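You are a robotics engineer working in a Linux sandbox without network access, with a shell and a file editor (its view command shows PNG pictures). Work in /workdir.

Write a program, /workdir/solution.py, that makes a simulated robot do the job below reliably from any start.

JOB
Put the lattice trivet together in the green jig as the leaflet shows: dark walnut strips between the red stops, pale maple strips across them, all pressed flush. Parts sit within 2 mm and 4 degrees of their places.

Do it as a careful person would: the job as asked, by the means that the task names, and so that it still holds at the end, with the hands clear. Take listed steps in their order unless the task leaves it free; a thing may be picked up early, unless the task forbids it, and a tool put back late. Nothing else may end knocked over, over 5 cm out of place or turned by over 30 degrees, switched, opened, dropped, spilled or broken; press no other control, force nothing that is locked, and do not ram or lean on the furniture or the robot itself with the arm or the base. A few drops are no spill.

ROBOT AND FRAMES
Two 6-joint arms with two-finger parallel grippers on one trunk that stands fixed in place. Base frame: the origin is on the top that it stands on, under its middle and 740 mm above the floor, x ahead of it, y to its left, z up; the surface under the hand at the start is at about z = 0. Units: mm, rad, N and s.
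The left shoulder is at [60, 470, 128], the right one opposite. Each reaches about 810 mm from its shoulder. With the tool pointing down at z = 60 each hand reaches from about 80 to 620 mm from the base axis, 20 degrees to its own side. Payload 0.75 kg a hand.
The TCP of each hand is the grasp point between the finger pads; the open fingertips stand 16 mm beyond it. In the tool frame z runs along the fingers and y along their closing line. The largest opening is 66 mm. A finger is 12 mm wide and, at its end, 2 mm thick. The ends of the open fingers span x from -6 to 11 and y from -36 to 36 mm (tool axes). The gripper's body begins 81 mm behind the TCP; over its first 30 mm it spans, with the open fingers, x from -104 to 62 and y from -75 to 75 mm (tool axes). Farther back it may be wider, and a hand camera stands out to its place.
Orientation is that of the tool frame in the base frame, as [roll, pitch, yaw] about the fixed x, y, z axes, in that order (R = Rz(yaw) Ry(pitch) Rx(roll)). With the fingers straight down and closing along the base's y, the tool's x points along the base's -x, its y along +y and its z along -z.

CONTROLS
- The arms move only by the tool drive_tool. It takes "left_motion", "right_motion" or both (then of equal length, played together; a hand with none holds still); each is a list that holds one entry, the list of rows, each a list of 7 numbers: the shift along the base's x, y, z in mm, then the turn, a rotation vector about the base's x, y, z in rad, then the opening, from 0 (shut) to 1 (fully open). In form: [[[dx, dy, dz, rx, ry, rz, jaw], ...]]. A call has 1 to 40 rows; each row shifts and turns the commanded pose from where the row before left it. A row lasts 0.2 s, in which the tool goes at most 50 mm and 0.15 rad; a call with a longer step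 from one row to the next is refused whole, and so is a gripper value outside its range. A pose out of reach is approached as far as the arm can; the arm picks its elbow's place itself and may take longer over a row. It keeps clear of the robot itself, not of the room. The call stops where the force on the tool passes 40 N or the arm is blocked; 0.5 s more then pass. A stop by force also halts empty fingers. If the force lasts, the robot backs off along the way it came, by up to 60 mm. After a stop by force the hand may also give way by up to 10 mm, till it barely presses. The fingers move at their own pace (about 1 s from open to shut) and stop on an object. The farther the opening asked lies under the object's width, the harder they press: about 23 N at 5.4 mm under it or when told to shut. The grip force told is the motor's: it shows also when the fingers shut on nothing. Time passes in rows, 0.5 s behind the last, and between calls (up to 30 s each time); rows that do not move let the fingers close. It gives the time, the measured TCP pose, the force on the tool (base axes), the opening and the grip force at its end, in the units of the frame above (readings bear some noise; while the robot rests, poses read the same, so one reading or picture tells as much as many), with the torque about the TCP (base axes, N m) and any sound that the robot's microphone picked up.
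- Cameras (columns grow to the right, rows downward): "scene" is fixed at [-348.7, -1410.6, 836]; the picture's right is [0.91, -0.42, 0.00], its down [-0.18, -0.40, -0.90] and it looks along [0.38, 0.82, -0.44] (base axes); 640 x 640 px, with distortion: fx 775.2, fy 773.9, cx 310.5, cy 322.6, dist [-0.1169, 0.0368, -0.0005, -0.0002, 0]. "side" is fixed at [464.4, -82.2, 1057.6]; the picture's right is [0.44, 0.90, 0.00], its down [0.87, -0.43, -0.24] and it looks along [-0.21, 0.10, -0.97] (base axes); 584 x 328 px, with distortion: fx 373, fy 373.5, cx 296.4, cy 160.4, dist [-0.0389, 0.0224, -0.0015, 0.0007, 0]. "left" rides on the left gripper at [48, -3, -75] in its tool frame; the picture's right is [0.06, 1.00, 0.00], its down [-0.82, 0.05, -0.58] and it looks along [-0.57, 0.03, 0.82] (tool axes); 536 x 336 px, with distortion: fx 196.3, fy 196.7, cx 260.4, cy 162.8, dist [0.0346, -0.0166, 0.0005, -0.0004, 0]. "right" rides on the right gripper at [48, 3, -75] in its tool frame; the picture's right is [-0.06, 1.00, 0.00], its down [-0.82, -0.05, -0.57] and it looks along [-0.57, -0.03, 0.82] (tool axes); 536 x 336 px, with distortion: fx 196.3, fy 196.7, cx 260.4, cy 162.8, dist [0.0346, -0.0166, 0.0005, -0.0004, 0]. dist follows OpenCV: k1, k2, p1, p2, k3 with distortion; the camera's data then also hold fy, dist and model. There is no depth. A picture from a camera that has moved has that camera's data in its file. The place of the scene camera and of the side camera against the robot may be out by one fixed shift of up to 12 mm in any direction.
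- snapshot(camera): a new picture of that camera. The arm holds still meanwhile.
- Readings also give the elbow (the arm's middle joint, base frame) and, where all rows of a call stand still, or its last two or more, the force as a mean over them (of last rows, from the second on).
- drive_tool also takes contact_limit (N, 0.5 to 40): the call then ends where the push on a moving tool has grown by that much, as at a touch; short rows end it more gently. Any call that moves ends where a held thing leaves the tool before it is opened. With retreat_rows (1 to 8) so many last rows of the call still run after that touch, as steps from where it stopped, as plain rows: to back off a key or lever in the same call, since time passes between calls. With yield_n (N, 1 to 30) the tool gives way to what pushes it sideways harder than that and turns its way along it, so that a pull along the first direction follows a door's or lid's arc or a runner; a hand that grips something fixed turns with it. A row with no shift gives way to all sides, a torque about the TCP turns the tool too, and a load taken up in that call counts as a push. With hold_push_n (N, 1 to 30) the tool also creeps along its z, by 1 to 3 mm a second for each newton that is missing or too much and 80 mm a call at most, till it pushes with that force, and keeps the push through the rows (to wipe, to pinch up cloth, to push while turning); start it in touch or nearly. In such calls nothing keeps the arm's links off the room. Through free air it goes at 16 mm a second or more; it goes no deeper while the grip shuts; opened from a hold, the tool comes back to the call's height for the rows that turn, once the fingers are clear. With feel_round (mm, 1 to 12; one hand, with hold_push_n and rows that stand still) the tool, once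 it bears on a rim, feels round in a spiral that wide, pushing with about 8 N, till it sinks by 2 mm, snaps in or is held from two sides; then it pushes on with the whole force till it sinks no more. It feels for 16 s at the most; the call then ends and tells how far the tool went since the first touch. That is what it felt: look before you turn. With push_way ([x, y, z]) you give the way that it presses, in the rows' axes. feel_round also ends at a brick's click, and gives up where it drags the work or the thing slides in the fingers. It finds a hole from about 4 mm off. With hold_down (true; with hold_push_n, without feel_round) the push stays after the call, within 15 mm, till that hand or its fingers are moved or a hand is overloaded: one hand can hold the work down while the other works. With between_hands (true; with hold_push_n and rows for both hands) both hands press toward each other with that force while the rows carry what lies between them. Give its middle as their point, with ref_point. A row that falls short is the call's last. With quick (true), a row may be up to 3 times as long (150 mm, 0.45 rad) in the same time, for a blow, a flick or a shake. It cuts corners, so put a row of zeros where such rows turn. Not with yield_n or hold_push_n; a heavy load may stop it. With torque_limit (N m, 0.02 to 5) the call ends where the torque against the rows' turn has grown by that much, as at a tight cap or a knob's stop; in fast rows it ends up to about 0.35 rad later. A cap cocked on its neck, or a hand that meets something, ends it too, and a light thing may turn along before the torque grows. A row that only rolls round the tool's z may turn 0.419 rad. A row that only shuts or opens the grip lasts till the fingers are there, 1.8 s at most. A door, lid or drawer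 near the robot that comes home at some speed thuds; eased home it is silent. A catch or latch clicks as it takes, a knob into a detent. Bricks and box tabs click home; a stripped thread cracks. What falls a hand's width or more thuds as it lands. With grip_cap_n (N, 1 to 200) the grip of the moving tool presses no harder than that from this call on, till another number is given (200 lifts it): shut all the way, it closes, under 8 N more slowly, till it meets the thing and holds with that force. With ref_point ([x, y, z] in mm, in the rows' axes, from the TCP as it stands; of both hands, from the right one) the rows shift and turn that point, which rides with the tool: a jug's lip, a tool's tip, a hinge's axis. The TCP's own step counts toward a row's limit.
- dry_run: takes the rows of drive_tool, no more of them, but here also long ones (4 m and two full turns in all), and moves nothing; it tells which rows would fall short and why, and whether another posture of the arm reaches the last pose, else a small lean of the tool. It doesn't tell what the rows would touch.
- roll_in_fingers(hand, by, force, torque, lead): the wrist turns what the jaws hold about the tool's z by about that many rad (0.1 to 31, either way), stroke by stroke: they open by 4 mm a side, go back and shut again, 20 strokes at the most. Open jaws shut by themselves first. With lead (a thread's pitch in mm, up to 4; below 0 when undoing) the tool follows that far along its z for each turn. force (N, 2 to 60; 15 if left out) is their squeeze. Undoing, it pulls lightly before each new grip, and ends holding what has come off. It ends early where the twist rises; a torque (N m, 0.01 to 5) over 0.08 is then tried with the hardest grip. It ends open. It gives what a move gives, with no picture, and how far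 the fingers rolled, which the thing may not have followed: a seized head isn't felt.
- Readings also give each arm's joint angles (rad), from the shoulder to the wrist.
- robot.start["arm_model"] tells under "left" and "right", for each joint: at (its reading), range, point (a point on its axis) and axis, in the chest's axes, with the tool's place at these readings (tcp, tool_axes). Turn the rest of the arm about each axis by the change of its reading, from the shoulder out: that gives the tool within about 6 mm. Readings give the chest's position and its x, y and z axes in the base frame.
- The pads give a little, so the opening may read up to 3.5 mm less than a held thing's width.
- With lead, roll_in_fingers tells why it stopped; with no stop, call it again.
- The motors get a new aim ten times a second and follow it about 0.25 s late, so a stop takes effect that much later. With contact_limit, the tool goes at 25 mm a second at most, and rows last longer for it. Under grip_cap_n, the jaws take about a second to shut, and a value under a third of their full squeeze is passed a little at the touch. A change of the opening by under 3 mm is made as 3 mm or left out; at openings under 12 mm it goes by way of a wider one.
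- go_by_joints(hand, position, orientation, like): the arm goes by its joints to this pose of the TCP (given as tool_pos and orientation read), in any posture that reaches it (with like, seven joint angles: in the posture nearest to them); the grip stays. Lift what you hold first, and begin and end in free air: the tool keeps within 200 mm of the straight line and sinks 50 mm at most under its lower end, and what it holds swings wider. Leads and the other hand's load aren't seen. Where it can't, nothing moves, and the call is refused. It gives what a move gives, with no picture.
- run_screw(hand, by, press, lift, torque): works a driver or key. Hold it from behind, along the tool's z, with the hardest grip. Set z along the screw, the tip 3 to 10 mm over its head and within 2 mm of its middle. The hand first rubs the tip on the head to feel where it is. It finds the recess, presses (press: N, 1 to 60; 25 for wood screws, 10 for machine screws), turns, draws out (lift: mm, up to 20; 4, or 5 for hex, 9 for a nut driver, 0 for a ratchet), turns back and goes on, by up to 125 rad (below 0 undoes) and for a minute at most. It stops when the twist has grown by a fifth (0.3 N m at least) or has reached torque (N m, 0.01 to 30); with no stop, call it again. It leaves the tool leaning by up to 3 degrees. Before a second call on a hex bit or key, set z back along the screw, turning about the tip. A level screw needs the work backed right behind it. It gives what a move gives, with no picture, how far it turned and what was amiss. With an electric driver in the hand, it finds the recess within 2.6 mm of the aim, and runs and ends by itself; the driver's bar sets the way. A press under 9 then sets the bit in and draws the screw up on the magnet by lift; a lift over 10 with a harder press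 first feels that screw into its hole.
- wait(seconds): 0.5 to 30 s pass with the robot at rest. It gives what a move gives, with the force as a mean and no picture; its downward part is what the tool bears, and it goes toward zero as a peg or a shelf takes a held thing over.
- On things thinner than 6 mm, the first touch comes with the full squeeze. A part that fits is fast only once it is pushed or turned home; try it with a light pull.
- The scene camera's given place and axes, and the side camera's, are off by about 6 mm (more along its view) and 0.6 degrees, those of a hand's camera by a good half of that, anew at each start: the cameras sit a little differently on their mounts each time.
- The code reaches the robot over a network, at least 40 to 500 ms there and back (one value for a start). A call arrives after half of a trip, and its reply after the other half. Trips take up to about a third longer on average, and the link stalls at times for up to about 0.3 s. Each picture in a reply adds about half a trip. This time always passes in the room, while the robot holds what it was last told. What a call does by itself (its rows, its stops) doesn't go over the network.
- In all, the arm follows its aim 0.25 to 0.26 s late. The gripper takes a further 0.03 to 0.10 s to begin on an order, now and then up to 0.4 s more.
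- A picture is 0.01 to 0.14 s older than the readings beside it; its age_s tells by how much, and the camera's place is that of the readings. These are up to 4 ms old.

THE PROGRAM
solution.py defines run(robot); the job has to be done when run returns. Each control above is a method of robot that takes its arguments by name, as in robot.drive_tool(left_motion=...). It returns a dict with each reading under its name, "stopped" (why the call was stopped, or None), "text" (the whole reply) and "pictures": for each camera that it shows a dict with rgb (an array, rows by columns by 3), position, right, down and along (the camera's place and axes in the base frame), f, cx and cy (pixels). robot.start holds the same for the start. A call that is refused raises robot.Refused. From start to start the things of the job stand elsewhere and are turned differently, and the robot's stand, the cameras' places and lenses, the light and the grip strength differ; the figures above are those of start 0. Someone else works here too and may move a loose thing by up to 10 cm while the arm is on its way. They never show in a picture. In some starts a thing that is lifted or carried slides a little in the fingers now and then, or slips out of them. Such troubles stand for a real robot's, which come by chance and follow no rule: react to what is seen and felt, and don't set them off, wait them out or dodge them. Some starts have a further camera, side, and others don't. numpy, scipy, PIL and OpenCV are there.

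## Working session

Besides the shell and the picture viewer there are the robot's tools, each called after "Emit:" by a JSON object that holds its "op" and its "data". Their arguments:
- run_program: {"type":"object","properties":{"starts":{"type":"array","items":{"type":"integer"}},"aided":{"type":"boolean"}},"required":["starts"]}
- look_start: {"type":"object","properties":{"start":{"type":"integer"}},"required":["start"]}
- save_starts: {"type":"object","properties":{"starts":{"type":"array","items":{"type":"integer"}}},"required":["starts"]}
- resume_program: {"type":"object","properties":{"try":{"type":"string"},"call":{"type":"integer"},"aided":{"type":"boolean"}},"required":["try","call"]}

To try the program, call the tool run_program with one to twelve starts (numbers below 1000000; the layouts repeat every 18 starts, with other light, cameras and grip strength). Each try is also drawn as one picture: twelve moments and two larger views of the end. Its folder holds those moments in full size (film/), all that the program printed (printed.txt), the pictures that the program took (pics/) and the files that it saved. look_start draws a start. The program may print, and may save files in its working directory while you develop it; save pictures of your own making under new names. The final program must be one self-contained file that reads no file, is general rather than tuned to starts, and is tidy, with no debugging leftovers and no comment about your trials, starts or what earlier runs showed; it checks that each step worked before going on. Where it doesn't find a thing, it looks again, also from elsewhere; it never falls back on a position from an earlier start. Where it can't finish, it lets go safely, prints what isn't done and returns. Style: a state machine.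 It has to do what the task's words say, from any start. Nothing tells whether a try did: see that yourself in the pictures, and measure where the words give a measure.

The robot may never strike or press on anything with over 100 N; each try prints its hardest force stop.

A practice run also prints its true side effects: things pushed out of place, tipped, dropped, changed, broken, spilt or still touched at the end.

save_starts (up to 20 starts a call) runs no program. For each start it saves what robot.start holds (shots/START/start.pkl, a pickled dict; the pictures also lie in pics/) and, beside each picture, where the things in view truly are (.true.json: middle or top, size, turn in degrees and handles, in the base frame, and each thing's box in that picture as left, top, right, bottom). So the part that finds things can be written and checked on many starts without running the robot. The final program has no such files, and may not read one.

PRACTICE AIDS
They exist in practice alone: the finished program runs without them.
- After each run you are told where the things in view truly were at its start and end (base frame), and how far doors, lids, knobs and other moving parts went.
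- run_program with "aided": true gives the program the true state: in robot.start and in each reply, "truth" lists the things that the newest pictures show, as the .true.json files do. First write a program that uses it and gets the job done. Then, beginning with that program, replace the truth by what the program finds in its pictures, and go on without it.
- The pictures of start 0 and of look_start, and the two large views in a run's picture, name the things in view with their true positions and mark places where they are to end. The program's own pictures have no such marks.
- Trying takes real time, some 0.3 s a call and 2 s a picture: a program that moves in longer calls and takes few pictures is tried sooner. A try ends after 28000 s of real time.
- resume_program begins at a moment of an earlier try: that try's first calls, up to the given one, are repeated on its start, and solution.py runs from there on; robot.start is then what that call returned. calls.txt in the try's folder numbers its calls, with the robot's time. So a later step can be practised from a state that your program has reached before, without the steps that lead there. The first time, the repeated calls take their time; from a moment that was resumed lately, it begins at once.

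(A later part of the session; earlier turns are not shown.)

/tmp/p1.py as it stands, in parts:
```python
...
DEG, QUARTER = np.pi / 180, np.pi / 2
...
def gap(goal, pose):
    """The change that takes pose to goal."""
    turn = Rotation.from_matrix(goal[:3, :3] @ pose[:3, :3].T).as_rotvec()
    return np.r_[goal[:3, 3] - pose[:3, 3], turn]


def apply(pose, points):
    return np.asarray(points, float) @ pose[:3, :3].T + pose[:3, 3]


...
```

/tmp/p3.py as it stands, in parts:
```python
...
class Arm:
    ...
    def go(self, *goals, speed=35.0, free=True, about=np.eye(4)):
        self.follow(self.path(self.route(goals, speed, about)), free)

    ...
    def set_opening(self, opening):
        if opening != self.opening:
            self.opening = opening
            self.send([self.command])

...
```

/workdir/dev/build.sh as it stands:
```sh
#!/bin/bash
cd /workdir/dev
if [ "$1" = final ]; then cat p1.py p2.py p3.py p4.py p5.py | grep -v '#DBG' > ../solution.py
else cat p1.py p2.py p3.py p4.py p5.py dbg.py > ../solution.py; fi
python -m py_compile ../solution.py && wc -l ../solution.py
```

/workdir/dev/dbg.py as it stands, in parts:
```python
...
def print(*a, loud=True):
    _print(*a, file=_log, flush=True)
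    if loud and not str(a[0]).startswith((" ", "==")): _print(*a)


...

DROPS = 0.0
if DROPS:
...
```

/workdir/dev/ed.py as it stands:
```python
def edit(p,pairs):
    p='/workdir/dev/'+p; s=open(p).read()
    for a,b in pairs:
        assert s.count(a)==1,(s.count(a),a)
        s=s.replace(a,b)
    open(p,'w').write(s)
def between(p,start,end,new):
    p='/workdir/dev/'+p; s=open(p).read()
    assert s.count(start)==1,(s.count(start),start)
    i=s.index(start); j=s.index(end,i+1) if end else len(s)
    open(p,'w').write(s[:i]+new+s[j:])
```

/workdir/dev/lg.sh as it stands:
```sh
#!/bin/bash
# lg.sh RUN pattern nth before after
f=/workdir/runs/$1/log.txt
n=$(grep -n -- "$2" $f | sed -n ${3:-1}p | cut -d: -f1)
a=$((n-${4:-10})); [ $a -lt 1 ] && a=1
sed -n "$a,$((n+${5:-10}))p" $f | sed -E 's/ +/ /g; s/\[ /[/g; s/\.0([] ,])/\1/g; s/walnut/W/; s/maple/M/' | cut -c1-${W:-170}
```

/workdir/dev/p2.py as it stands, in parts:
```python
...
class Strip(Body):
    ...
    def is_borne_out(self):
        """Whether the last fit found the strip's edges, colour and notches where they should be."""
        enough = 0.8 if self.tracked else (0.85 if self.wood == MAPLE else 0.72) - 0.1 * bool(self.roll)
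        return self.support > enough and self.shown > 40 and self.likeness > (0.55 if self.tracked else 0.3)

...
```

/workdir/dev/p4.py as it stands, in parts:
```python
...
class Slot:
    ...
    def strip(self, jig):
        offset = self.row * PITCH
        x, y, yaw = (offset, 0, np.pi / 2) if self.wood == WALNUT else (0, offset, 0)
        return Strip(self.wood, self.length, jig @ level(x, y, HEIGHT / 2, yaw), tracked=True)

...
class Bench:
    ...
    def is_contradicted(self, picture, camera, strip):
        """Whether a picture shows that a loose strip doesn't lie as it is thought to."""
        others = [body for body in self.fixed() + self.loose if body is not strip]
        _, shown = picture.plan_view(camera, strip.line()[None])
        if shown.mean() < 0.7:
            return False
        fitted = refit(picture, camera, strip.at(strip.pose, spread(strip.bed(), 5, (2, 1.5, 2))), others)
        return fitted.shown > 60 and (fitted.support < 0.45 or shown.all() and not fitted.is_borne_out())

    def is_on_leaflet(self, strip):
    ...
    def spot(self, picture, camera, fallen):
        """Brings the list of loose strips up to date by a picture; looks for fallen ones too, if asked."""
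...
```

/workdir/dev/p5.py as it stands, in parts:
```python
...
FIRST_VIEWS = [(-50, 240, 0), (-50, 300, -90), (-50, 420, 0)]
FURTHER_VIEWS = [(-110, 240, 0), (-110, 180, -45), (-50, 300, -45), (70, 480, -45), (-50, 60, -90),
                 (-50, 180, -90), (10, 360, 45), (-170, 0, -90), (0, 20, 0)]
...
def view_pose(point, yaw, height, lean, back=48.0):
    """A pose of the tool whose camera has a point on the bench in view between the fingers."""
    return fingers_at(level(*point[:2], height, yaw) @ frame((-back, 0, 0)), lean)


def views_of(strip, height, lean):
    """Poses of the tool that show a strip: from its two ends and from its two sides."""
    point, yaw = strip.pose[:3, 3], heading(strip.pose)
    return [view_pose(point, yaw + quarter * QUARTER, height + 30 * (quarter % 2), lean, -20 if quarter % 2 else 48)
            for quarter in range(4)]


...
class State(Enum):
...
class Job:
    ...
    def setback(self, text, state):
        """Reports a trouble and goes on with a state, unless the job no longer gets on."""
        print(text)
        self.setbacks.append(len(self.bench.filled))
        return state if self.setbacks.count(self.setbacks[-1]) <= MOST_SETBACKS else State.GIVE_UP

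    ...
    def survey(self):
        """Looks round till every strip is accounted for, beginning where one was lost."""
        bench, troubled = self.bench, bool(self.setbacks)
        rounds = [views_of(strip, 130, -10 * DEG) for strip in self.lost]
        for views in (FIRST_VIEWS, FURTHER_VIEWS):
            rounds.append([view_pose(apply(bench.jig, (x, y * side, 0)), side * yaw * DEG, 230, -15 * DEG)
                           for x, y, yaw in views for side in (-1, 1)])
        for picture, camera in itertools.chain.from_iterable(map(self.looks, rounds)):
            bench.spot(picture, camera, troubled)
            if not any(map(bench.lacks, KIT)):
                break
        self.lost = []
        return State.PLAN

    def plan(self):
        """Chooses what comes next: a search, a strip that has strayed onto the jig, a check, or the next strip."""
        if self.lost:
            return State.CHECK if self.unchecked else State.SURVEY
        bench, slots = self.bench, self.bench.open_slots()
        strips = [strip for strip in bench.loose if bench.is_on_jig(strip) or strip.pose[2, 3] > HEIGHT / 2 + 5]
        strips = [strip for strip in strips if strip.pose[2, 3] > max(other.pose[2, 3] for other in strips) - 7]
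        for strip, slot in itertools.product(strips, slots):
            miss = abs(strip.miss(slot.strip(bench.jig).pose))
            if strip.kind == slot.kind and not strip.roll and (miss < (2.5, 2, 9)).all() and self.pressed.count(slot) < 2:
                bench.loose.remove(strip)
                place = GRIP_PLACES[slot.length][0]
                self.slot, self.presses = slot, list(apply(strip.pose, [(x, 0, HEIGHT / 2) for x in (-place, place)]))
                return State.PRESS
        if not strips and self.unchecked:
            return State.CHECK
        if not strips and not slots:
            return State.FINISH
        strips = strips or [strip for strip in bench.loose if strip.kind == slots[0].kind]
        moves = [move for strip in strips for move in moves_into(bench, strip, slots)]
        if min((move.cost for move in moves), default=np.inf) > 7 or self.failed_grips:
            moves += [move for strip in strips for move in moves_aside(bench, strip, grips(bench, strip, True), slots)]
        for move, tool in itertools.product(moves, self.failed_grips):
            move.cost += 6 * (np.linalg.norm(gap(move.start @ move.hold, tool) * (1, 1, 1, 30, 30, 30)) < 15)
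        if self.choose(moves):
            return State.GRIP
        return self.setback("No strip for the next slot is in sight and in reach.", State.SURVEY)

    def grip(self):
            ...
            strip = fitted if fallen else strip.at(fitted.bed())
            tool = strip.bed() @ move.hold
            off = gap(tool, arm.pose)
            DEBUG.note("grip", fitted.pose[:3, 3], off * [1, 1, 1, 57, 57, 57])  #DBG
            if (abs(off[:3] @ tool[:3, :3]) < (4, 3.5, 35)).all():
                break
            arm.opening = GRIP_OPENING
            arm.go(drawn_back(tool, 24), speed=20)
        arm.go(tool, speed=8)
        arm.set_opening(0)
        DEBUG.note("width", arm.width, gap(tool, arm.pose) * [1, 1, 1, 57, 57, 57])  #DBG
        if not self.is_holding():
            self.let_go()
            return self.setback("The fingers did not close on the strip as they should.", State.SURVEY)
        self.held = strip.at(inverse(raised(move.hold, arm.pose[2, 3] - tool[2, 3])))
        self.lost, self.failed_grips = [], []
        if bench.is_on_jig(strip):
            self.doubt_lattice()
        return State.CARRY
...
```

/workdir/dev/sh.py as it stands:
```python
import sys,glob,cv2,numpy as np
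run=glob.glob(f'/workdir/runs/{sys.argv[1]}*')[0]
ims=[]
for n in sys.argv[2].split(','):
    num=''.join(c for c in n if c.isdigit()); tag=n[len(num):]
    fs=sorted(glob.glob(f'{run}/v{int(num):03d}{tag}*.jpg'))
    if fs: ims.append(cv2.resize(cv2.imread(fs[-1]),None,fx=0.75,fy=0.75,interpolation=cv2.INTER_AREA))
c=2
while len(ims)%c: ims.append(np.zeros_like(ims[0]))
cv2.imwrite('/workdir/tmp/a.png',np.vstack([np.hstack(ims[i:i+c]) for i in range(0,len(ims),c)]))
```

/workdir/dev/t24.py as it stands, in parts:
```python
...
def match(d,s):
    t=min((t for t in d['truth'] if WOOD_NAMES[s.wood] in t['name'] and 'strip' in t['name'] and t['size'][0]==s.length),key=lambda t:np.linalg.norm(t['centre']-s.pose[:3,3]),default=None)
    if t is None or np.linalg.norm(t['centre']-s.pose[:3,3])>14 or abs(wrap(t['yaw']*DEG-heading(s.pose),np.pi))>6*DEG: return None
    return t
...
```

```bash
cd /workdir/dev; export OMP_NUM_THREADS=1; cat > /tmp/e.py <<'EOF'
exec(open('/workdir/dev/ed.py').read())
edit('p4.py',[('''        return fitted.shown > 60 and (fitted.support < 0.45 or shown.all() and not fitted.is_borne_out())
''','''        plain = shown.all() and np.linalg.norm(gap(strip.pose, camera)[:3]) < 450
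        return fitted.shown > 60 and (fitted.support < 0.45 or plain and not fitted.is_borne_out())
''')])
edit('p5.py',[('''        bench, troubled = self.bench, bool(self.setbacks)
        rounds = [views_of(strip, 130, -10 * DEG) for strip in self.lost]
        for views in (FIRST_VIEWS, FURTHER_VIEWS):
            rounds.append([view_pose(apply(bench.jig, (x, y * side, 0)), side * yaw * DEG, 230, -15 * DEG)
                           for x, y, yaw in views for side in (-1, 1)])
        for picture, camera in itertools.chain.from_iterable(map(self.looks, rounds)):
            bench.spot(picture, camera, troubled)
''','''        bench, shift = self.bench, (0, 25, -25)[len(self.setbacks) % 3]     # after a setback, from other places
        rounds = [views_of(strip, 130 + shift, -10 * DEG) for strip in self.lost]
        for views in (FIRST_VIEWS, FURTHER_VIEWS):
            rounds.append([view_pose(apply(bench.jig, (x, y * side + shift, 0)), side * yaw * DEG, 230, -15 * DEG)
                           for x, y, yaw in views for side in (-1, 1)])
        for picture, camera in itertools.chain.from_iterable(map(self.looks, rounds)):
            bench.spot(picture, camera, fallen=bool(self.setbacks))
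'''),
('''            return State.GRIP
        return self.setback("No strip''','''            return State.GRIP
        bench.loose = []
        return self.setback("No strip''')])
EOF
python /tmp/e.py; ./build.sh; cd ..; for s in 21 23 39; do grep -h "inhand" runs/022_start$s/log.txt | awk 'NR%3==1' | head -8 | sed -E 's/ +/ /g' | paste -sd'|'; done; W=200 dev/lg.sh 022_start23 "has shifted" 1 14 8
```

```text
1835 ../solution.py
 inhand [ 1.3 -0.1 0.3 -0. -0.2 0.1]| inhand [ 0.1 -0. 0.2 0.1 0.2 -0. ]| inhand [ 0.2 -0.1 -0.1 0. 0.1 0. ]| inhand [ 0.5 -0.2 3.3 0.1 2.6 0.1]| inhand [ 0.1 -0. -0.2 0.1 0.1 0.1]| inhand [-0. 0. 0. -0.2 0.2 0. ]| inhand [ 0.1 0. -0.7 -0.1 0.5 0.1]| inhand [ 0.1 -0. -0.2 0. 0.1 0. ]
 inhand [-0.1 -0.2 0.8 0.1 0. 0.2]| inhand [-0.3 0. 2. -0.1 1.8 -0. ]| inhand [ 0. -0.2 0.3 0. 0.1 0.1]| inhand [ 0.1 0. -0.2 -0.6 0.1 0.1]| inhand [ 0.3 0. -1.8 -0.1 -0.9 0. ]| inhand [ 0.1 -0. 0.1 -0.1 0.1 0.1]| inhand [ 2.9 0. -1.3 0.1 -0.1 -0. ]| inhand [-0.1 -0.2 0.3 0.7 -0. -0.2]
 inhand [-0.7 -0.5 0.2 0.5 -0.6 0.3]| inhand [ 0.7 -0.5 3.8 0. -0.4 0.5]| inhand [-0.7 0.4 0.2 -0.3 -1. -0.3]| inhand [-0.4 -0.5 -1.9 0.4 -1. 0.4]| inhand [ 0.1 -0.1 0.2 0.3 -0.2 0. ]| inhand [ 0. -0.1 -0. 0.2 -0.2 0. ]| inhand [ 0.4 0. -0.1 -0.7 0.1 0.1]| inhand [-0.1 -0.1 -0.5 0. -0.4 0.1]
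 move right 1.9 short M strip in row -2 [464.7 -180.4 8.4] -0.4 [379.5 -53.5 21. ] -0 [-20.9 0. 13.8] roll 0 way [[85, -211], [54, -211], [0, -136], [0, -84]]
== GRIP t=515.8 pic=77
 look 78 right [(65, 0.92), (25, 0.87), (37, 0.82)] err [0.3 0.5 1.2 0.1 0.1 -0.4]
 grip M 124 [465.2 -180.1 8.2] -0.4 sup 1 108 roll 0 like 0.93 [1, 1] truth 124 [457, -181, 9] 0 tilt 0 [0, 18]
 grip [465.2 -180.1 8.2] [34.1 0.2 -75.3 -0.2 -0.2 0.3]
 look 79 right [(53, 0.85)] err [2.5 1.4 0.6 0.4 0.3 -0.1]
 grip M 124 [466.4 -178.9 6.7] -0.1 sup 1 108 roll 0 like 0.91 [1, 1] truth 124 [457, -181, 9] 0 tilt 0 [0, 18]
 grip [466.4 -178.9 6.7] [3.4 0.7 -25.1 -0.4 -0.4 -0.2]
 width 13.2 [0.7 1.5 3.8 0.5 -0.4 0. ]
== CARRY t=524.2 pic=79
 look 80 right [(39, 1.0), (47, 0.78), (42, 0.92), (20, 1.0), (17, 1.0)] err [0. 0. 0. 0. 0. 0.]
 held M 124 [379.1 -109. 69. ] -0.5 sup 0.87 99 roll 0 like 0 [1, 1] truth 124 [372, -110, 70] -1 tilt 1 [61, 80]
 inhand [-0.6 -0.3 -0.3 0.2 -0.4 0.4]
 move right 8.3 None [379.1 -109. 69. ] -0.5 [379.5 -134.5 9. ] -0 [-21.4 0.1 9.6] roll 0 way [[-0, -140], [-0, -165]]
The strip has shifted in the fingers.
== CARRY t=528.8 pic=80
== SET_ASIDE t=532.2 pic=80
== PLAN t=540 pic=80
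== CHECK t=540 pic=80
 look 81 right [(217, 0.96), (37, 0.89), (65, 0.95), (47, 0.95), (39, 1.0), (30, 1.0), (97, 1.0), (44, 1.0), (24, 1.0)] err [1.3 -0.3 1. -0.1 -0. -0.1]
 slot4-1 M 208 [379.5 -11.5 20.6] -0 sup 1 97 roll 0 like 0 [0, 1] truth 208 [371, -12, 21] 0 tilt 0 [12, 30]
 check long M strip in row -1 [-0. 0.1 -0.8 -0. -0.1 0.1]
 slot4+0 M 208 [379.5 30.5 21. ] 0 sup 1 44 roll 0 like 0 [0, 1] truth 208 [370, 30, 21] 0 tilt 0 [12, 30]
```

```bash
cd /workdir/dev; export OMP_NUM_THREADS=1; cat > /tmp/e.py <<'EOF'
exec(open('/workdir/dev/ed.py').read())
edit('p5.py',[('''        arm.go(tool, speed=8)
        arm.set_opening(0)
''','''        for _ in range(2):
            arm.go(tool, speed=8)
            if abs(gap(tool, arm.pose)[2]) < 2:
                break
        arm.set_opening(0)
''')])
edit('dbg.py',[('DROPS = 0.0','DROPS = 0.3')])
EOF
python /tmp/e.py; ./build.sh
```

```text
1838 ../solution.py
```

Emit:
{"op": "run_program", "data": {"starts": [34,24,25,27], "aided": true}}

```text
start 34: the program ran to its end; ended at 1010 s after 607 calls; force stops 0; side effects: none; picture: runs/023_start34/film.png
truly, at the start (base frame, mm): long walnut strip middle [317.0, 37.0, 9.0], turned 8.0 degrees; long walnut strip middle [380.0, 133.0, 9.0], turned 3.0 degrees; long walnut strip middle [355.0, 185.0, 9.0], turned -3.0 degrees; short walnut strip middle [292.0, 87.0, 9.0], turned 2.0 degrees; short walnut strip middle [284.0, 255.0, 9.0], turned 15.0 degrees; long maple strip middle [348.0, -288.0, 9.0], turned 1.0 degrees; long maple strip middle [475.0, -381.0, 9.0], turned 2.0 degrees; long maple strip middle [348.0, -434.0, 9.0], turned 11.0 degrees; short maple strip middle [303.0, -336.0, 9.0], turned -2.0 degrees; short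 maple strip middle [486.0, -545.0, 9.0], turned 7.0 degrees; leaflet middle [623.0, -54.0, 133.0], turned -92.0 degrees; buffing cloth middle [390.0, 415.0, 21.0], its own corners [[401.0, 412.0, 1.0], [413.0, 489.0, 1.0], [316.0, 429.0, 1.0], [355.0, 295.0, 10.0]], 19% lying open
truly, at the end (base frame, mm): long walnut strip middle [329.0, -120.0, 21.0], turned 90.0 degrees; long walnut strip middle [413.0, -120.0, 21.0], turned -90.0 degrees; long walnut strip middle [371.0, -120.0, 21.0], turned -90.0 degrees; short walnut strip middle [287.0, -120.0, 21.0], turned -90.0 degrees; short walnut strip middle [455.0, -120.0, 21.0], turned -90.0 degrees; long maple strip middle [371.0, -162.0, 21.0], turned 0.0 degrees; long maple strip middle [371.0, -78.0, 21.0], turned 0.0 degrees; long maple strip middle [371.0, -120.0, 21.0], turned 0.0 degrees; short maple strip middle [371.0, -204.0, 21.0], turned 0.0 degrees; short maple strip middle [371.0, -36.0, 21.0], turned 0.0 degrees; buffing cloth middle [390.0, 415.0, 21.0], its own corners [[401.0, 412.0, 1.0], [413.0, 489.0, 1.0], [316.0, 429.0, 1.0], [355.0, 295.0, 10.0]], 19% lying open; cork rubbing block middle [516.0, 760.0, 25.0], turned -70.0 degrees; tread board middle [246.0, -836.0, 9.0], turned 0.0 degrees
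CARRY: test drop
CARRY: test drop
All ten strips lie flush in their places.

start 24: the program ran to its end; ended at 1290 s after 720 calls; force stops 0; side effects: none; picture: runs/023_start24/film.png
truly, at the start (base frame, mm): long walnut strip middle [260.0, 89.0, 9.0], turned -3.0 degrees; long walnut strip middle [313.0, 190.0, 9.0], turned -4.0 degrees; long walnut strip middle [296.0, 226.0, 9.0], turned 0.0 degrees; short walnut strip middle [236.0, 134.0, 9.0], turned 10.0 degrees; short walnut strip middle [296.0, 286.0, 9.0], turned -13.0 degrees; long maple strip middle [237.0, -245.0, 9.0], turned 0.0 degrees; long maple strip middle [242.0, -330.0, 9.0], turned -6.0 degrees; long maple strip middle [255.0, -380.0, 9.0], turned -2.0 degrees; short maple strip middle [250.0, -281.0, 9.0], turned -1.0 degrees; short maple strip middle [317.0, -426.0, 9.0], turned 14.0 degrees; leaflet middle [529.0, -131.0, 133.0], turned -91.0 degrees; buffing cloth middle [290.0, 465.0, 21.0], its own corners [[301.0, 462.0, 1.0], [313.0, 539.0, 1.0], [217.0, 479.0, 1.0], [255.0, 345.0, 10.0]], 19% lying open
truly, at the end (base frame, mm): long walnut strip middle [313.0, -70.0, 21.0], turned -90.0 degrees; long walnut strip middle [229.0, -70.0, 21.0], turned -90.0 degrees; long walnut strip middle [271.0, -70.0, 21.0], turned -90.0 degrees; short walnut strip middle [187.0, -70.0, 21.0], turned -90.0 degrees; short walnut strip middle [355.0, -70.0, 21.0], turned -90.0 degrees; long maple strip middle [271.0, -28.0, 21.0], turned 0.0 degrees; long maple strip middle [271.0, -112.0, 21.0], turned 0.0 degrees; long maple strip middle [270.0, -70.0, 21.0], turned -180.0 degrees; short maple strip middle [271.0, -154.0, 21.0], turned 0.0 degrees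; short maple strip middle [270.0, 14.0, 21.0], turned 0.0 degrees; buffing cloth middle [290.0, 465.0, 21.0], its own corners [[301.0, 462.0, 1.0], [313.0, 539.0, 1.0], [217.0, 479.0, 1.0], [255.0, 345.0, 10.0]], 19% lying open; leaflet middle [529.0, -131.0, 133.0], turned -91.0 degrees; tread board middle [146.0, -786.0, 9.0], turned -1.0 degrees; cork rubbing block middle [416.0, 810.0, 25.0], turned -70.0 degrees
CARRY: test drop
The long walnut strip in row +1 is not in its place.
The long walnut strip in row +1 is not in its place.
CARRY: test drop
CARRY: test drop
A fallen strip has been tipped over.
CARRY: test drop
A fallen strip has been tipped over.
All ten strips lie flush in their places.

start 25: the program ran to its end; ended at 1307 s after 778 calls; force stops 0; side effects: none; picture: runs/023_start25/film.png
truly, at the start (base frame, mm): long walnut strip middle [358.0, 201.0, 9.0], turned -4.0 degrees; long walnut strip middle [321.0, 298.0, 9.0], turned -1.0 degrees; long walnut strip middle [360.0, 341.0, 9.0], turned 2.0 degrees; short walnut strip middle [322.0, 261.0, 9.0], turned -1.0 degrees; short walnut strip middle [278.0, 398.0, 9.0], turned -17.0 degrees; long maple strip middle [330.0, -136.0, 9.0], turned 3.0 degrees; long maple strip middle [371.0, -235.0, 9.0], turned 2.0 degrees; long maple strip middle [359.0, -271.0, 9.0], turned 0.0 degrees; short maple strip middle [284.0, -185.0, 9.0], turned 4.0 degrees; short maple strip middle [386.0, -364.0, 9.0], turned -120.0 degrees; leaflet middle [630.0, 20.0, 133.0], turned -89.0 degrees; buffing cloth middle [390.0, 565.0, 21.0], its own corners [[401.0, 562.0, 1.0], [413.0, 639.0, 1.0], [316.0, 579.0, 1.0], [355.0, 445.0, 10.0]], 19% lying open
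truly, at the end (base frame, mm): long walnut strip middle [413.0, 30.0, 21.0], turned -90.0 degrees; long walnut strip middle [329.0, 30.0, 21.0], turned -90.0 degrees; long walnut strip middle [371.0, 30.0, 21.0], turned -90.0 degrees; short walnut strip middle [287.0, 30.0, 21.0], turned -90.0 degrees; short walnut strip middle [455.0, 30.0, 21.0], turned -90.0 degrees; long maple strip middle [371.0, 72.0, 21.0], turned 180.0 degrees; long maple strip middle [371.0, -12.0, 21.0], turned 0.0 degrees; long maple strip middle [371.0, 30.0, 21.0], turned 0.0 degrees; short maple strip middle [371.0, -54.0, 21.0], turned 0.0 degrees; short maple strip middle [371.0, 114.0, 21.0], turned 0.0 degrees; buffing cloth middle [390.0, 565.0, 21.0], its own corners [[401.0, 562.0, 1.0], [413.0, 639.0, 1.0], [316.0, 579.0, 1.0], [355.0, 445.0, 10.0]], 19% lying open; tread board middle [246.0, -686.0, 9.0], turned 0.0 degrees; leg board middle [301.0, -855.0, 60.0], turned -92.0 degrees
CARRY: test drop
CARRY: test drop
CARRY: test drop
The strip no longer lies as it did.
CARRY: stopped in row 5 (left hand): the held thing left the tool; the commanded pose is now the measured one
The strip no longer lies as it did.
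CARRY: test drop
CARRY: test drop
A fallen strip has been tipped over.
A fallen strip has been tipped over.
A fallen strip has been tipped over.
CARRY: test drop
CARRY: stopped in row 13 (right hand): the held thing left the tool; the commanded pose is now the measured one
A fallen strip has been tipped over.
A fallen strip has been tipped over.
All ten strips lie flush in their places.

start 27: the program ran to its end; ended at 1202 s after 681 calls; force stops 0; side effects: none; picture: runs/023_start27/film.png
truly, at the start (base frame, mm): long walnut strip middle [359.0, 95.0, 9.0], turned -7.0 degrees; long walnut strip middle [290.0, 196.0, 9.0], turned -3.0 degrees; long walnut strip middle [345.0, 243.0, 9.0], turned 0.0 degrees; short walnut strip middle [335.0, 145.0, 9.0], turned 2.0 degrees; short walnut strip middle [425.0, 294.0, 9.0], turned 16.0 degrees; long maple strip middle [271.0, -217.0, 9.0], turned 0.0 degrees; long maple strip middle [342.0, -317.0, 9.0], turned -3.0 degrees; long maple strip middle [257.0, -397.0, 9.0], turned -4.0 degrees; short maple strip middle [349.0, -274.0, 9.0], turned -1.0 degrees; short maple strip middle [354.0, -471.0, 9.0], turned -167.0 degrees; leaflet middle [580.0, -114.0, 133.0], turned -89.0 degrees; buffing cloth middle [340.0, 465.0, 21.0], its own corners [[351.0, 462.0, 1.0], [363.0, 539.0, 1.0], [266.0, 479.0, 1.0], [305.0, 345.0, 10.0]], 19% lying open
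truly, at the end (base frame, mm): long walnut strip middle [363.0, -70.0, 21.0], turned -90.0 degrees; long walnut strip middle [279.0, -70.0, 21.0], turned -90.0 degrees; long walnut strip middle [321.0, -70.0, 21.0], turned -90.0 degrees; short walnut strip middle [237.0, -70.0, 21.0], turned -90.0 degrees; short walnut strip middle [405.0, -70.0, 21.0], turned -90.0 degrees; long maple strip middle [321.0, -112.0, 21.0], turned 0.0 degrees; long maple strip middle [321.0, -70.0, 21.0], turned 0.0 degrees; long maple strip middle [321.0, -28.0, 21.0], turned 0.0 degrees; short maple strip middle [321.0, -154.0, 21.0], turned 0.0 degrees; short maple strip middle [321.0, 14.0, 21.0], turned -180.0 degrees; buffing cloth middle [340.0, 465.0, 21.0], its own corners [[351.0, 462.0, 1.0], [363.0, 539.0, 1.0], [266.0, 479.0, 1.0], [305.0, 345.0, 10.0]], 19% lying open; tread board middle [196.0, -786.0, 9.0], turned 0.0 degrees; cork rubbing block middle [466.0, 810.0, 25.0], turned -70.0 degrees
The strip no longer lies as it did.
CARRY: test drop
The strip no longer lies as it did.
The strip no longer lies as it did.
The strip no longer lies as it did.
The strip no longer lies as it did.
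The strip no longer lies as it did.
The strip no longer lies as it did.
The strip no longer lies as it did.
GRIP: something is in the way
A fallen strip has been tipped over.
CARRY: stopped in row 8 (right hand): the held thing left the tool; the commanded pose is now the measured one
All ten strips lie flush in their places.
```

```bash
cd /workdir; cat > dev/lf.sh <<'EOF'
#!/bin/bash
# lf.sh RUN pattern nth before after : condensed log
grep -v "^      look\|hover\|pushed\|  level\|pressed\|  over\|inhand\|   tip\|^   grip\|calib\|^ *slot\|  width" /workdir/runs/$1/log.txt > /tmp/lf.txt
n=$(grep -n -- "$2" /tmp/lf.txt | sed -n ${3:-1}p | cut -d: -f1); a=$((n-${4:-10})); [ $a -lt 1 ] && a=1
sed -n "$a,$((n+${5:-10}))p" /tmp/lf.txt | sed -E 's/ +/ /g; s/\[ /[/g; s/\.0([] ,])/\1/g; s/walnut/W/; s/maple/M/; s/ way .*//; s/strip in row //' | cut -c1-${W:-150}
EOF
chmod +x dev/lf.sh; dev/lf.sh 023_start27 "TESTDROP" 1 1 95
```

```text
== CARRY t=495.5 pic=69
 TESTDROP 29/31 roll 0
CARRY: test drop
== RECOVER t=505.8 pic=69
 RECOVER right 0 [265.6 -32.9 80.5] [0. 0.7 -3.8]
== PLAN t=508.5 pic=69
== CHECK t=508.5 pic=69
 check long M -1 [0. -0.1 -1.9 -0. 0.1 0.3]
 check long M +0 [-0. -0.1 -0.2 -0. 0. 0. ]
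== PLAN t=511 pic=70
== SURVEY t=511 pic=70
 spot M 208 [324.5 -33. 30.2] 0.4 sup 0.9 164 roll -1 like 0.99 [1, 1] truth 208 [318, -27, 33] 0 tilt 48 [22, 44]
== PLAN t=551.5 pic=74
 move right 9.4 None [324.5 -33. 30.2] 0.4 [330.2 -235.5 11.3] 0.9 [-60. 0. 15.5] roll -1
== GRIP t=551.5 pic=74
 grip M 208 [324.5 -33. 30.2] 0.4 sup 0 0 roll -1 like 0.99 [0, 0] truth 208 [318, -27, 33] 0 tilt 48 [22, 44]
The strip no longer lies as it did.
== SURVEY t=564.3 pic=75
 spot M 208 [327. -23.2 30.8] 0.9 sup 0 0 roll 0 like 0 [0, 0] truth 208 [318, -27, 33] 0 tilt 48 [22, 44]
== PLAN t=612.4 pic=80
 move right 7 long M +1 [327. -23.2 30.8] 0.9 [326.8 -28.5 21. ] 0.9 [-60. 0. 13.5] roll 0
== GRIP t=612.4 pic=80
 grip M 208 [320.8 -24.1 36.5] 0.9 sup 0.8 176 roll 0 like 0.85 [1, 0] truth 208 [318, -27, 33] 0 tilt 48 [22, 44]
The strip no longer lies as it did.
== SURVEY t=619.2 pic=81
 spot M 208 [327.1 -23.6 30.6] 0.7 sup 0 0 roll 0 like 0 [0, 0] truth 208 [318, -27, 33] 0 tilt 48 [22, 44]
== PLAN t=668.1 pic=86
 move right 9 long M +1 [327.1 -23.6 30.6] -179.3 [326.8 -28.5 21. ] 0.9 [-56.6 0. 12.5] roll 0
== GRIP t=668.1 pic=86
 grip M 208 [323.3 -24.5 34.9] -179 sup 0.77 176 roll 0 like 0.87 [1, 0] truth 208 [318, -27, 33] 0 tilt 48 [22, 44]
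The strip no longer lies as it did.
== SURVEY t=675.1 pic=87
 spot M 208 [327.4 -22.5 30.9] 1.3 sup 0 0 roll 0 like 0 [0, 0] truth 208 [318, -27, 33] 0 tilt 48 [22, 44]
== PLAN t=722.3 pic=92
 move right 13 None [327.4 -22.5 30.9] 1.3 [330.2 -235.5 9. ] 0.9 [-18. 0. 13.5] roll 0
== GRIP t=722.3 pic=92
 grip M 208 [329.9 -24.3 35.1] 0.9 sup 0.76 176 roll 0 like 0.69 [0, 0] truth 208 [318, -27, 33] 0 tilt 48 [22, 44]
The strip no longer lies as it did.
== SURVEY t=729.1 pic=93
 spot M 208 [326.9 -23.2 30.5] 0.9 sup 0 0 roll 0 like 0 [0, 0] truth 208 [318, -27, 33] 0 tilt 48 [22, 44]
== PLAN t=777.5 pic=98
 move right 13 long M +1 [326.9 -23.2 30.5] 0.9 [326.8 -28.5 21. ] 0.9 [-60. 0. 13.5] roll 0
== GRIP t=777.5 pic=98
 grip M 208 [321. -24.2 36.2] 0.9 sup 0.78 176 roll 0 like 0.85 [1, 0] truth 208 [318, -27, 33] 0 tilt 48 [22, 44]
The strip no longer lies as it did.
== SURVEY t=784.5 pic=99
 spot M 208 [327.1 -23.5 30.4] 0.5 sup 0 0 roll 0 like 0 [0, 0] truth 208 [318, -27, 33] 0 tilt 48 [22, 44]
== PLAN t=832.7 pic=104
 move right 14 None [327.1 -23.5 30.4] 0.5 [330.2 -235.5 9. ] 0.9 [21.1 0. 13.8] roll 0
== GRIP t=832.7 pic=104
 grip M 208 [333.3 -24. 34.6] 0.8 sup 0.72 147 roll 0 like 0 [0, 0] truth 208 [318, -27, 33] 0 tilt 48 [22, 44]
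The strip no longer lies as it did.
== SURVEY t=840.1 pic=105
 spot M 208 [323.2 -19.4 24.5] -0 sup 0 0 roll 0 like 0 [0, 0] truth 208 [318, -27, 33] 0 tilt 48 [22, 44]
== PLAN t=901 pic=111
 move right 6.8 long M +1 [323.2 -19.4 24.5] -0 [326.8 -28.5 21. ] 0.9 [-65.8 0. 13.5] roll 0
== GRIP t=901 pic=111
 grip M 208 [316.1 -24.3 31.3] 0.7 sup 0.75 176 roll 0 like 0.89 [1, 0] truth 208 [318, -27, 33] 0 tilt 48 [22, 44]
The strip no longer lies as it did.
== SURVEY t=906.8 pic=112
 spot M 208 [324.6 -30.6 28.2] 0.8 sup 0.79 198 roll -1 like 0.98 [1, 1] truth 208 [318, -27, 33] 0 tilt 48 [22, 44]
 spot M 208 [324.5 -32.1 26.7] 0.9 sup 0.98 166 roll -1 like 0.99 [1, 1] truth 208 [318, -27, 33] 0 tilt 48 [22, 44]
== PLAN t=945.6 pic=116
 move right 12.4 None [324.5 -32.1 26.7] 0.9 [330.2 -235.5 11.3] 0.9 [-92. 0. 15.5] roll -1
== GRIP t=945.6 pic=116
 grip M 208 [329.3 -35.9 21.4] 0.9 sup 0.83 168 roll -1 like 0.98 [1, 0] truth 208 [318, -27, 33] 0 tilt 48 [22, 44]
 grip M 208 [329. -35.1 24.3] 0.6 sup 0.75 197 roll -1 like 0.98 [0, 0] truth 208 [318, -27, 33] 0 tilt 48 [22, 44]
GRIP: something is in the way
== RECOVER t=964.4 pic=118
 RECOVER right 28.1 [236.6 -34.2 45.6] [-1.4 -2.7 10.4]
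== PLAN t=966.4 pic=118
== CHECK t=966.4 pic=118
 check long M -1 [0. -0. -1.5 -0. 0.1 0.3]
 check long M +0 [0. 0. 0. 0. -0. 0.3]
== PLAN t=969.1 pic=119
== SURVEY t=969.1 pic=119
 spot M 208 [323. -15.2 36.4] 9.4 sup 1 198 roll -1 like 0.99 [1, 1] truth 208 [317, -15, 37] 9 tilt 90 [30, 44]
== PLAN t=971.6 pic=120
 move right 16.9 None [323. -15.2 36.4] 9.4 [210.2 -237.4 11.3] 0.9 [24. 0. 15.5] roll -1
== GRIP t=971.6 pic=120
 grip M 208 [323. -15.4 36.4] 9.3 sup 1 152 roll -1 like 0.98 [0, 1] truth 208 [317, -15, 37] 9 tilt 90 [30, 44]
 grip M 208 [322.9 -15.4 36.6] 9.3 sup 1 126 roll -1 like 0.95 [0, 1] truth 208 [317, -15, 37] 9 tilt 90 [30, 44]
== CARRY t=985.6 pic=122
== SET_ASIDE t=992.6 pic=122
A fallen strip has been tipped over.
== SURVEY t=1010.6 pic=122
 spot M 208 [218.7 -247.8 7.7] 1.9 sup 1 176 roll 0 like 0.91 [1, 1] truth 208 [210, -246, 9] 1 tilt 0 [0, 18]
== PLAN t=1012.2 pic=123
== CHECK t=1012.2 pic=123
 check long M -1 [0.3 -0.1 -1.7 0.3 0.1 0. ]
 check long M +0 [0.1 -0.1 -0. 0.1 -0. 0.1]
== PLAN t=1021.5 pic=124
 move right 1.5 long M +1 [218.7 -247.8 7.7] 1.9 [326.8 -28.5 21. ] 0.9 [-60. 0. 13.5] roll 0
== GRIP t=1021.5 pic=124
 grip M 208 [220.4 -247.1 7. ] 1.9 sup 1 176 roll 0 like 0.91 [1, 1] truth 208 [210, -246, 9] 1 tilt 0 [0, 18]
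 grip M 208 [217.1 -247.6 7.5] 1.9 sup 1 176 roll 0 like 0.8 [1, 1] truth 208 [210, -246, 9] 1 tilt 0 [0, 18]
== CARRY t=1030.4 pic=126
```

```bash
cd /workdir; grep -n "slot4+1" runs/023_start27/log.txt | sed -E 's/ +/ /g' | cut -c1-90 | sed -n 1,22p; python dev/sh.py 023_start27 74spot,75,80slot4+1,81,116spot,117;  dev/lf.sh 023_start24 "TESTDROP" 1 1 45
```

```text
342: slot4+1 maple 208.0 [326.9 -31.5 23.1] 1.1 sup 0.83 147 roll 0 like 0.0 [0, 1] truth 
343: slot4+1 maple 208.0 [322.7 -31.8 17.2] 1.0 sup 0.98 143 roll 0 like 0.0 [1, 1] truth 
345: slot4+1 maple 208.0 [327. -31.7 23. ] 1.0 sup 0.81 176 roll 0 like 0.0 [0, 1] truth 2
346: slot4+1 maple 208.0 [331.2 -31.9 15.2] 1.0 sup 0.89 72 roll 0 like 0.0 [1, 1] truth 2
348: slot4+1 maple 208.0 [326.3 -31. 16.5] 1.0 sup 0.94 137 roll 0 like 0.0 [1, 1] truth 2
349: slot4+1 maple 208.0 [325.7 -30.9 17.9] 0.9 sup 0.95 143 roll 0 like 0.0 [1, 1] truth 
351: slot4+1 maple 208.0 [326.9 -28.8 23.5] 0.6 sup 0.91 80 roll 0 like 0.0 [0, 1] truth 2
352: slot4+1 maple 208.0 [334.7 -27.5 16. ] 1.3 sup 0.92 56 roll 0 like 0.0 [1, 1] truth 2
362: slot4+1 maple 208.0 [326.9 -31.3 23.1] 1.0 sup 0.84 171 roll 0 like 0.0 [0, 1] truth 
363: slot4+1 maple 208.0 [322.9 -31.4 17.1] 0.9 sup 0.96 78 roll 0 like 0.0 [1, 1] truth 2
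365: slot4+1 maple 208.0 [326.8 -31.7 23.6] 1.0 sup 0.84 177 roll 0 like 0.0 [0, 1] truth 
366: slot4+1 maple 208.0 [325.8 -31.6 26.7] 1.0 sup 0.85 188 roll 0 like 0.0 [1, 1] truth 
368: slot4+1 maple 208.0 [326.4 -31. 14.7] 1.0 sup 0.93 137 roll 0 like 0.0 [1, 1] truth 2
369: slot4+1 maple 208.0 [325.6 -30.9 16.2] 0.9 sup 0.95 142 roll 0 like 0.0 [1, 1] truth 
371: slot4+1 maple 208.0 [326.9 -28.4 22.8] 0.7 sup 0.98 74 roll 0 like 0.0 [0, 1] truth 2
372: slot4+1 maple 208.0 [326.9 -28.5 23.3] 0.7 sup 0.98 74 roll 0 like 0.0 [0, 1] truth 2
374: slot4+1 maple 208.0 [326.7 -28.4 21. ] 1.0 sup 0.29 67 roll 0 like 0.0 [0, 1] truth 2
375: slot4+1 maple 208.0 [327. -23.2 30.8] 0.9 sup 0.93 174 roll 0 like 0.0 [0, 1] truth 2
385: slot4+1 maple 208.0 [326.9 -31.6 24.1] 1.0 sup 0.84 178 roll 0 like 0.0 [0, 1] truth 
386: slot4+1 maple 208.0 [323.6 -31.7 25.5] 1.0 sup 0.9 189 roll 0 like 0.0 [1, 1] truth 2
388: slot4+1 maple 208.0 [327. -32.2 25.3] 0.9 sup 0.88 181 roll 0 like 0.0 [0, 1] truth 2
389: slot4+1 maple 208.0 [325.6 -32. 27.8] 0.9 sup 0.88 193 roll 0 like 0.0 [1, 1] truth 2
== CARRY t=235.2 pic=29
 TESTDROP 57/55 roll 0
CARRY: test drop
== RECOVER t=252.3 pic=29
 RECOVER left 0 [309.2 -9.1 62.6] [2.1 -4.4 -2.6]
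== PLAN t=255.6 pic=29
== CHECK t=255.6 pic=29
 check long W -1 [-0.1 -0.3 -0.9 -0.1 0.1 -0.4]
 check long W +0 [-0. 0.2 -0.7 -0. -0.2 -0.2]
== PLAN t=258.9 pic=30
== SURVEY t=258.9 pic=30
 spot W 208 [314. -64.6 12.4] -88.6 sup 0.9 80 roll 0 like 0.77 [1, 1] truth 208 [315, -74, 25] -89 tilt 15 [12, 37]
 spot W 208 [308.8 -71.8 19.8] 90.3 sup 0 0 roll 0 like 0 [0, 0] truth 208 [315, -74, 25] -89 tilt 15 [12, 37]
== PLAN t=280.8 pic=32
== PRESS t=280.8 pic=32
== CHECK t=308.4 pic=34
 check long W +1 [-0.8 0.7 -7.8 -0.8 1.9 -3.5]
 check long W +1 [-0.4 -1.9 -3.2 -0.5 1.3 -1.5]
 check long W +1 [-1. -2.1 2.2 -1.2 -0.2 -7. ]
 check long W +1 [-0.6 -1.3 6.5 -0.6 1.3 4.6]
The long W +1 is not in its place.
== PLAN t=328.2 pic=38
== PRESS t=328.2 pic=38
== CHECK t=354.4 pic=40
 check long W +1 [-3.7 -0.4 4.7 -3.8 -0.1 -1.4]
 check long W +1 [-0.5 -0.5 -7.5 -0.6 0.3 -0.6]
 check long W +1 [-3.9 -0.4 3.7 -4. 0.6 -0.7]
 check long W +1 [-0.5 -0.3 6.3 -0.5 0.6 5.6]
The long W +1 is not in its place.
== PLAN t=386.4 pic=44
 move right 1 long W +1 [309.2 -72.2 26.9] 90.2 [309.4 -71.7 21. ] 89.9 [-60. 0. 13.5] roll 0
== GRIP t=386.4 pic=44
 grip W 208 [309.3 -75.6 23.6] 90.2 sup 0.94 147 roll 0 like 0.96 [0, 1] truth 208 [313, -74, 24] -90 tilt 1 [12, 35]
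 grip W 208 [309.8 -76.8 24.1] 90.2 sup 0.84 146 roll 0 like 0.99 [0, 1] truth 208 [313, -74, 24] -90 tilt 1 [12, 35]
== CARRY t=403.5 pic=46
 held W 208 [309.4 -77. 64.8] 90.8 sup 0.94 168 roll 0 like 0 [0, 1] truth 208 [313, -75, 65] -89 tilt 2 [53, 77]
== SEAT t=407.4 pic=47
 held W 208 [310.3 -66.1 36.8] 89.7 sup 0.83 176 roll 0 like 0 [1, 1] truth 208 [314, -65, 38] -90 tilt 0 [28, 47]
 held W 208 [309.1 -71.9 20.1] 89.9 sup 0.77 147 roll 0 like 0 [0, 1] truth 208 [313, -70, 21] -90 tilt 0 [12, 30]
 down 3 [-0.3 0.3 -0.9 -0.3 0.2 -0.9] F [0.4 1. 6.9]
== PRESS t=420 pic=49
== CHECK t=433.4 pic=50
 check long W +1 [-0.9 0.3 -2.1 -0.9 -0. 0.1]
 check long W -1 None
 check long W +0 [-0.2 0.4 -1.2 -0.2 -0.2 0. ]
== PLAN t=435.9 pic=51
== CHECK t=435.9 pic=51
```

View /workdir/tmp/a.png

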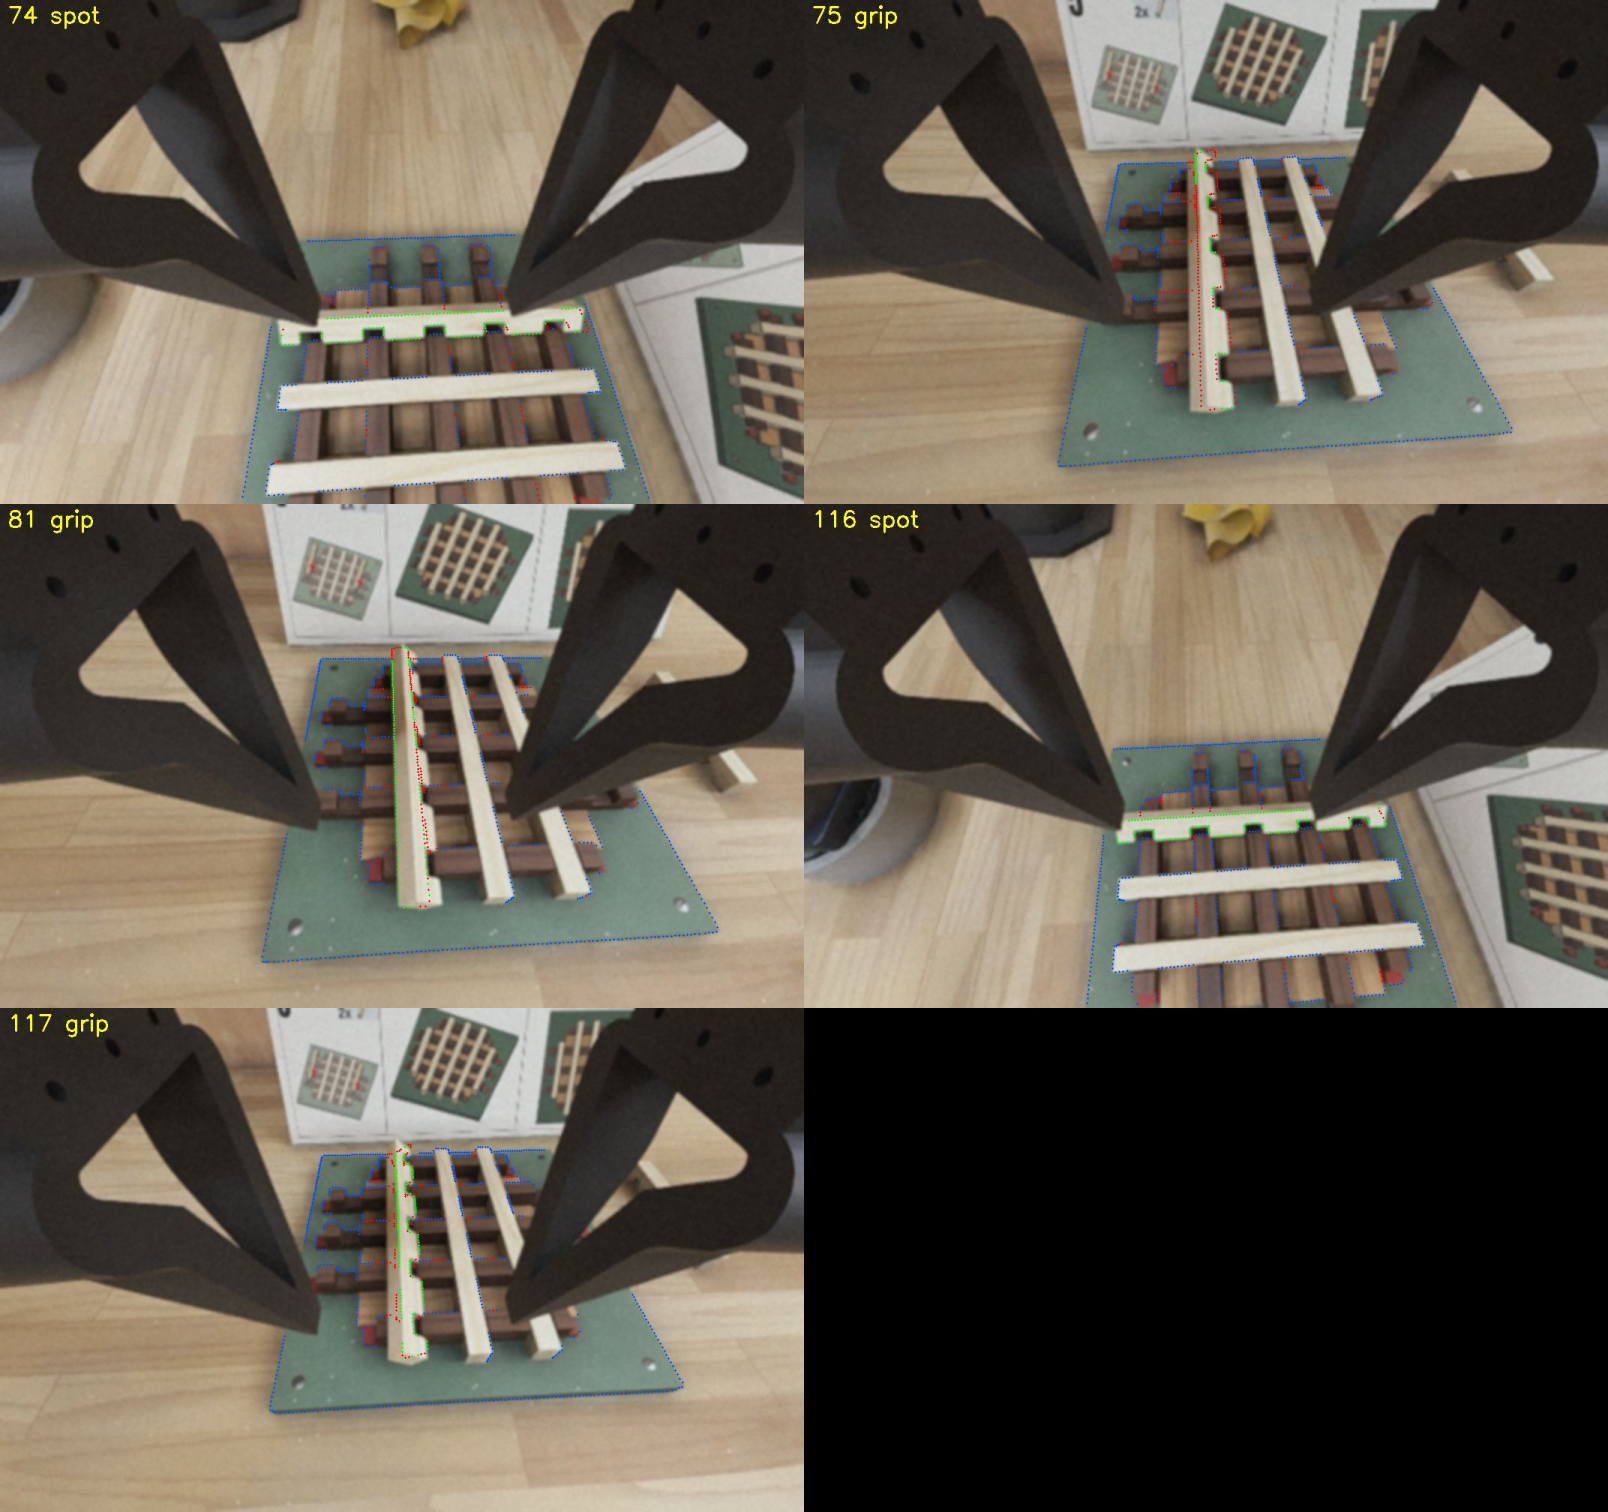

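```bash
cd /workdir; python - <<'EOF'
import re,glob,numpy as np
np.set_printoptions(precision=1,suppress=True,linewidth=200)
for run in sorted(glob.glob('runs/02[123]*')):
    z=[float(m[1].split()[2]) for l in open(run+'/log.txt') if (m:=re.match(r'\s+pressed \[(.*?)\]',l))]
    print(run[5:],np.array(z[1::2]))
EOF
grep -h "check" runs/02[23]*/log.txt | grep -v None | sed -E 's/.*(walnut|maple).*\[(.*)\]/\1 \2/' | python -c "
import sys,numpy as np
np.set_printoptions(precision=1,suppress=True)
R=[l.split() for l in sys.stdin]
for w in ('walnut','maple'):
    A=abs(np.array([r[1:] for r in R if r[0]==w],float)).reshape(-1,2,3).max(1); print(w,len(A),np.percentile(A,[50,80,90,95],axis=0).tolist())
"; grep -h "check" runs/02[23]*/log.txt | grep -c None
```

```text
021_start20 [ 0.9  1.1  0.9 -0.3  0.8  0.5 -0.6  1.2 -0.4  1.8]
021_start21 [ 0.4 -0.9  1.2 -0.5  0.8 -0.  -0.7  1.1 -0.5  0.8]
021_start23 [ 0.8  0.6  1.3 -0.3  1.5  1.   1.6  1.5  1.  -0.5]
021_start39 [-0.1 -1.3  0.8 -1.2]
022_start21 [-1.3  1.   1.  -0.7  1.2 -1.   0.4  1.1 -0.8  0.4]
022_start23 [ 0.8  0.8  1.1  0.3  1.3  1.2  1.3  1.9  2.5 -0.2]
022_start34 [-1.1  1.3]
022_start39 [-1.6  1.   0.5 -1.3  0.6 -1.4 -1.1  0.7 -1.3  0.6]
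023_start24 [-1.  -0.9  4.5  1.6 -2.7 -3.7 -0.1 -0.9 -0.2 -1.1 -0.6  1.2 -0.9  1. ]
023_start25 [ 1.2  1.5  0.7  0.8 -0.5  0.6  1.5  1.1  1.5  1.4  0.7]
023_start27 [-0.6 -0.8 -1.3  0.8  1.1 -0.2  0.8  1.5 -0.3  1.3]
023_start34 [-1.2  1.2  1.2 -0.9  1.4  1.3 -0.8  0.4  1.2 -0.8  1. ]
walnut 124 [[0.3, 0.4, 1.1], [0.5, 0.6, 2.6400000000000006], [0.7700000000000004, 0.8, 3.6700000000000004], [1.0, 1.0, 4.639999999999998]]
maple 85 [[0.0, 0.1, 0.7], [0.1, 0.3, 1.3200000000000003], [0.1, 0.4, 1.6600000000000008], [0.2799999999999997, 0.6, 1.8799999999999997]]
19
```

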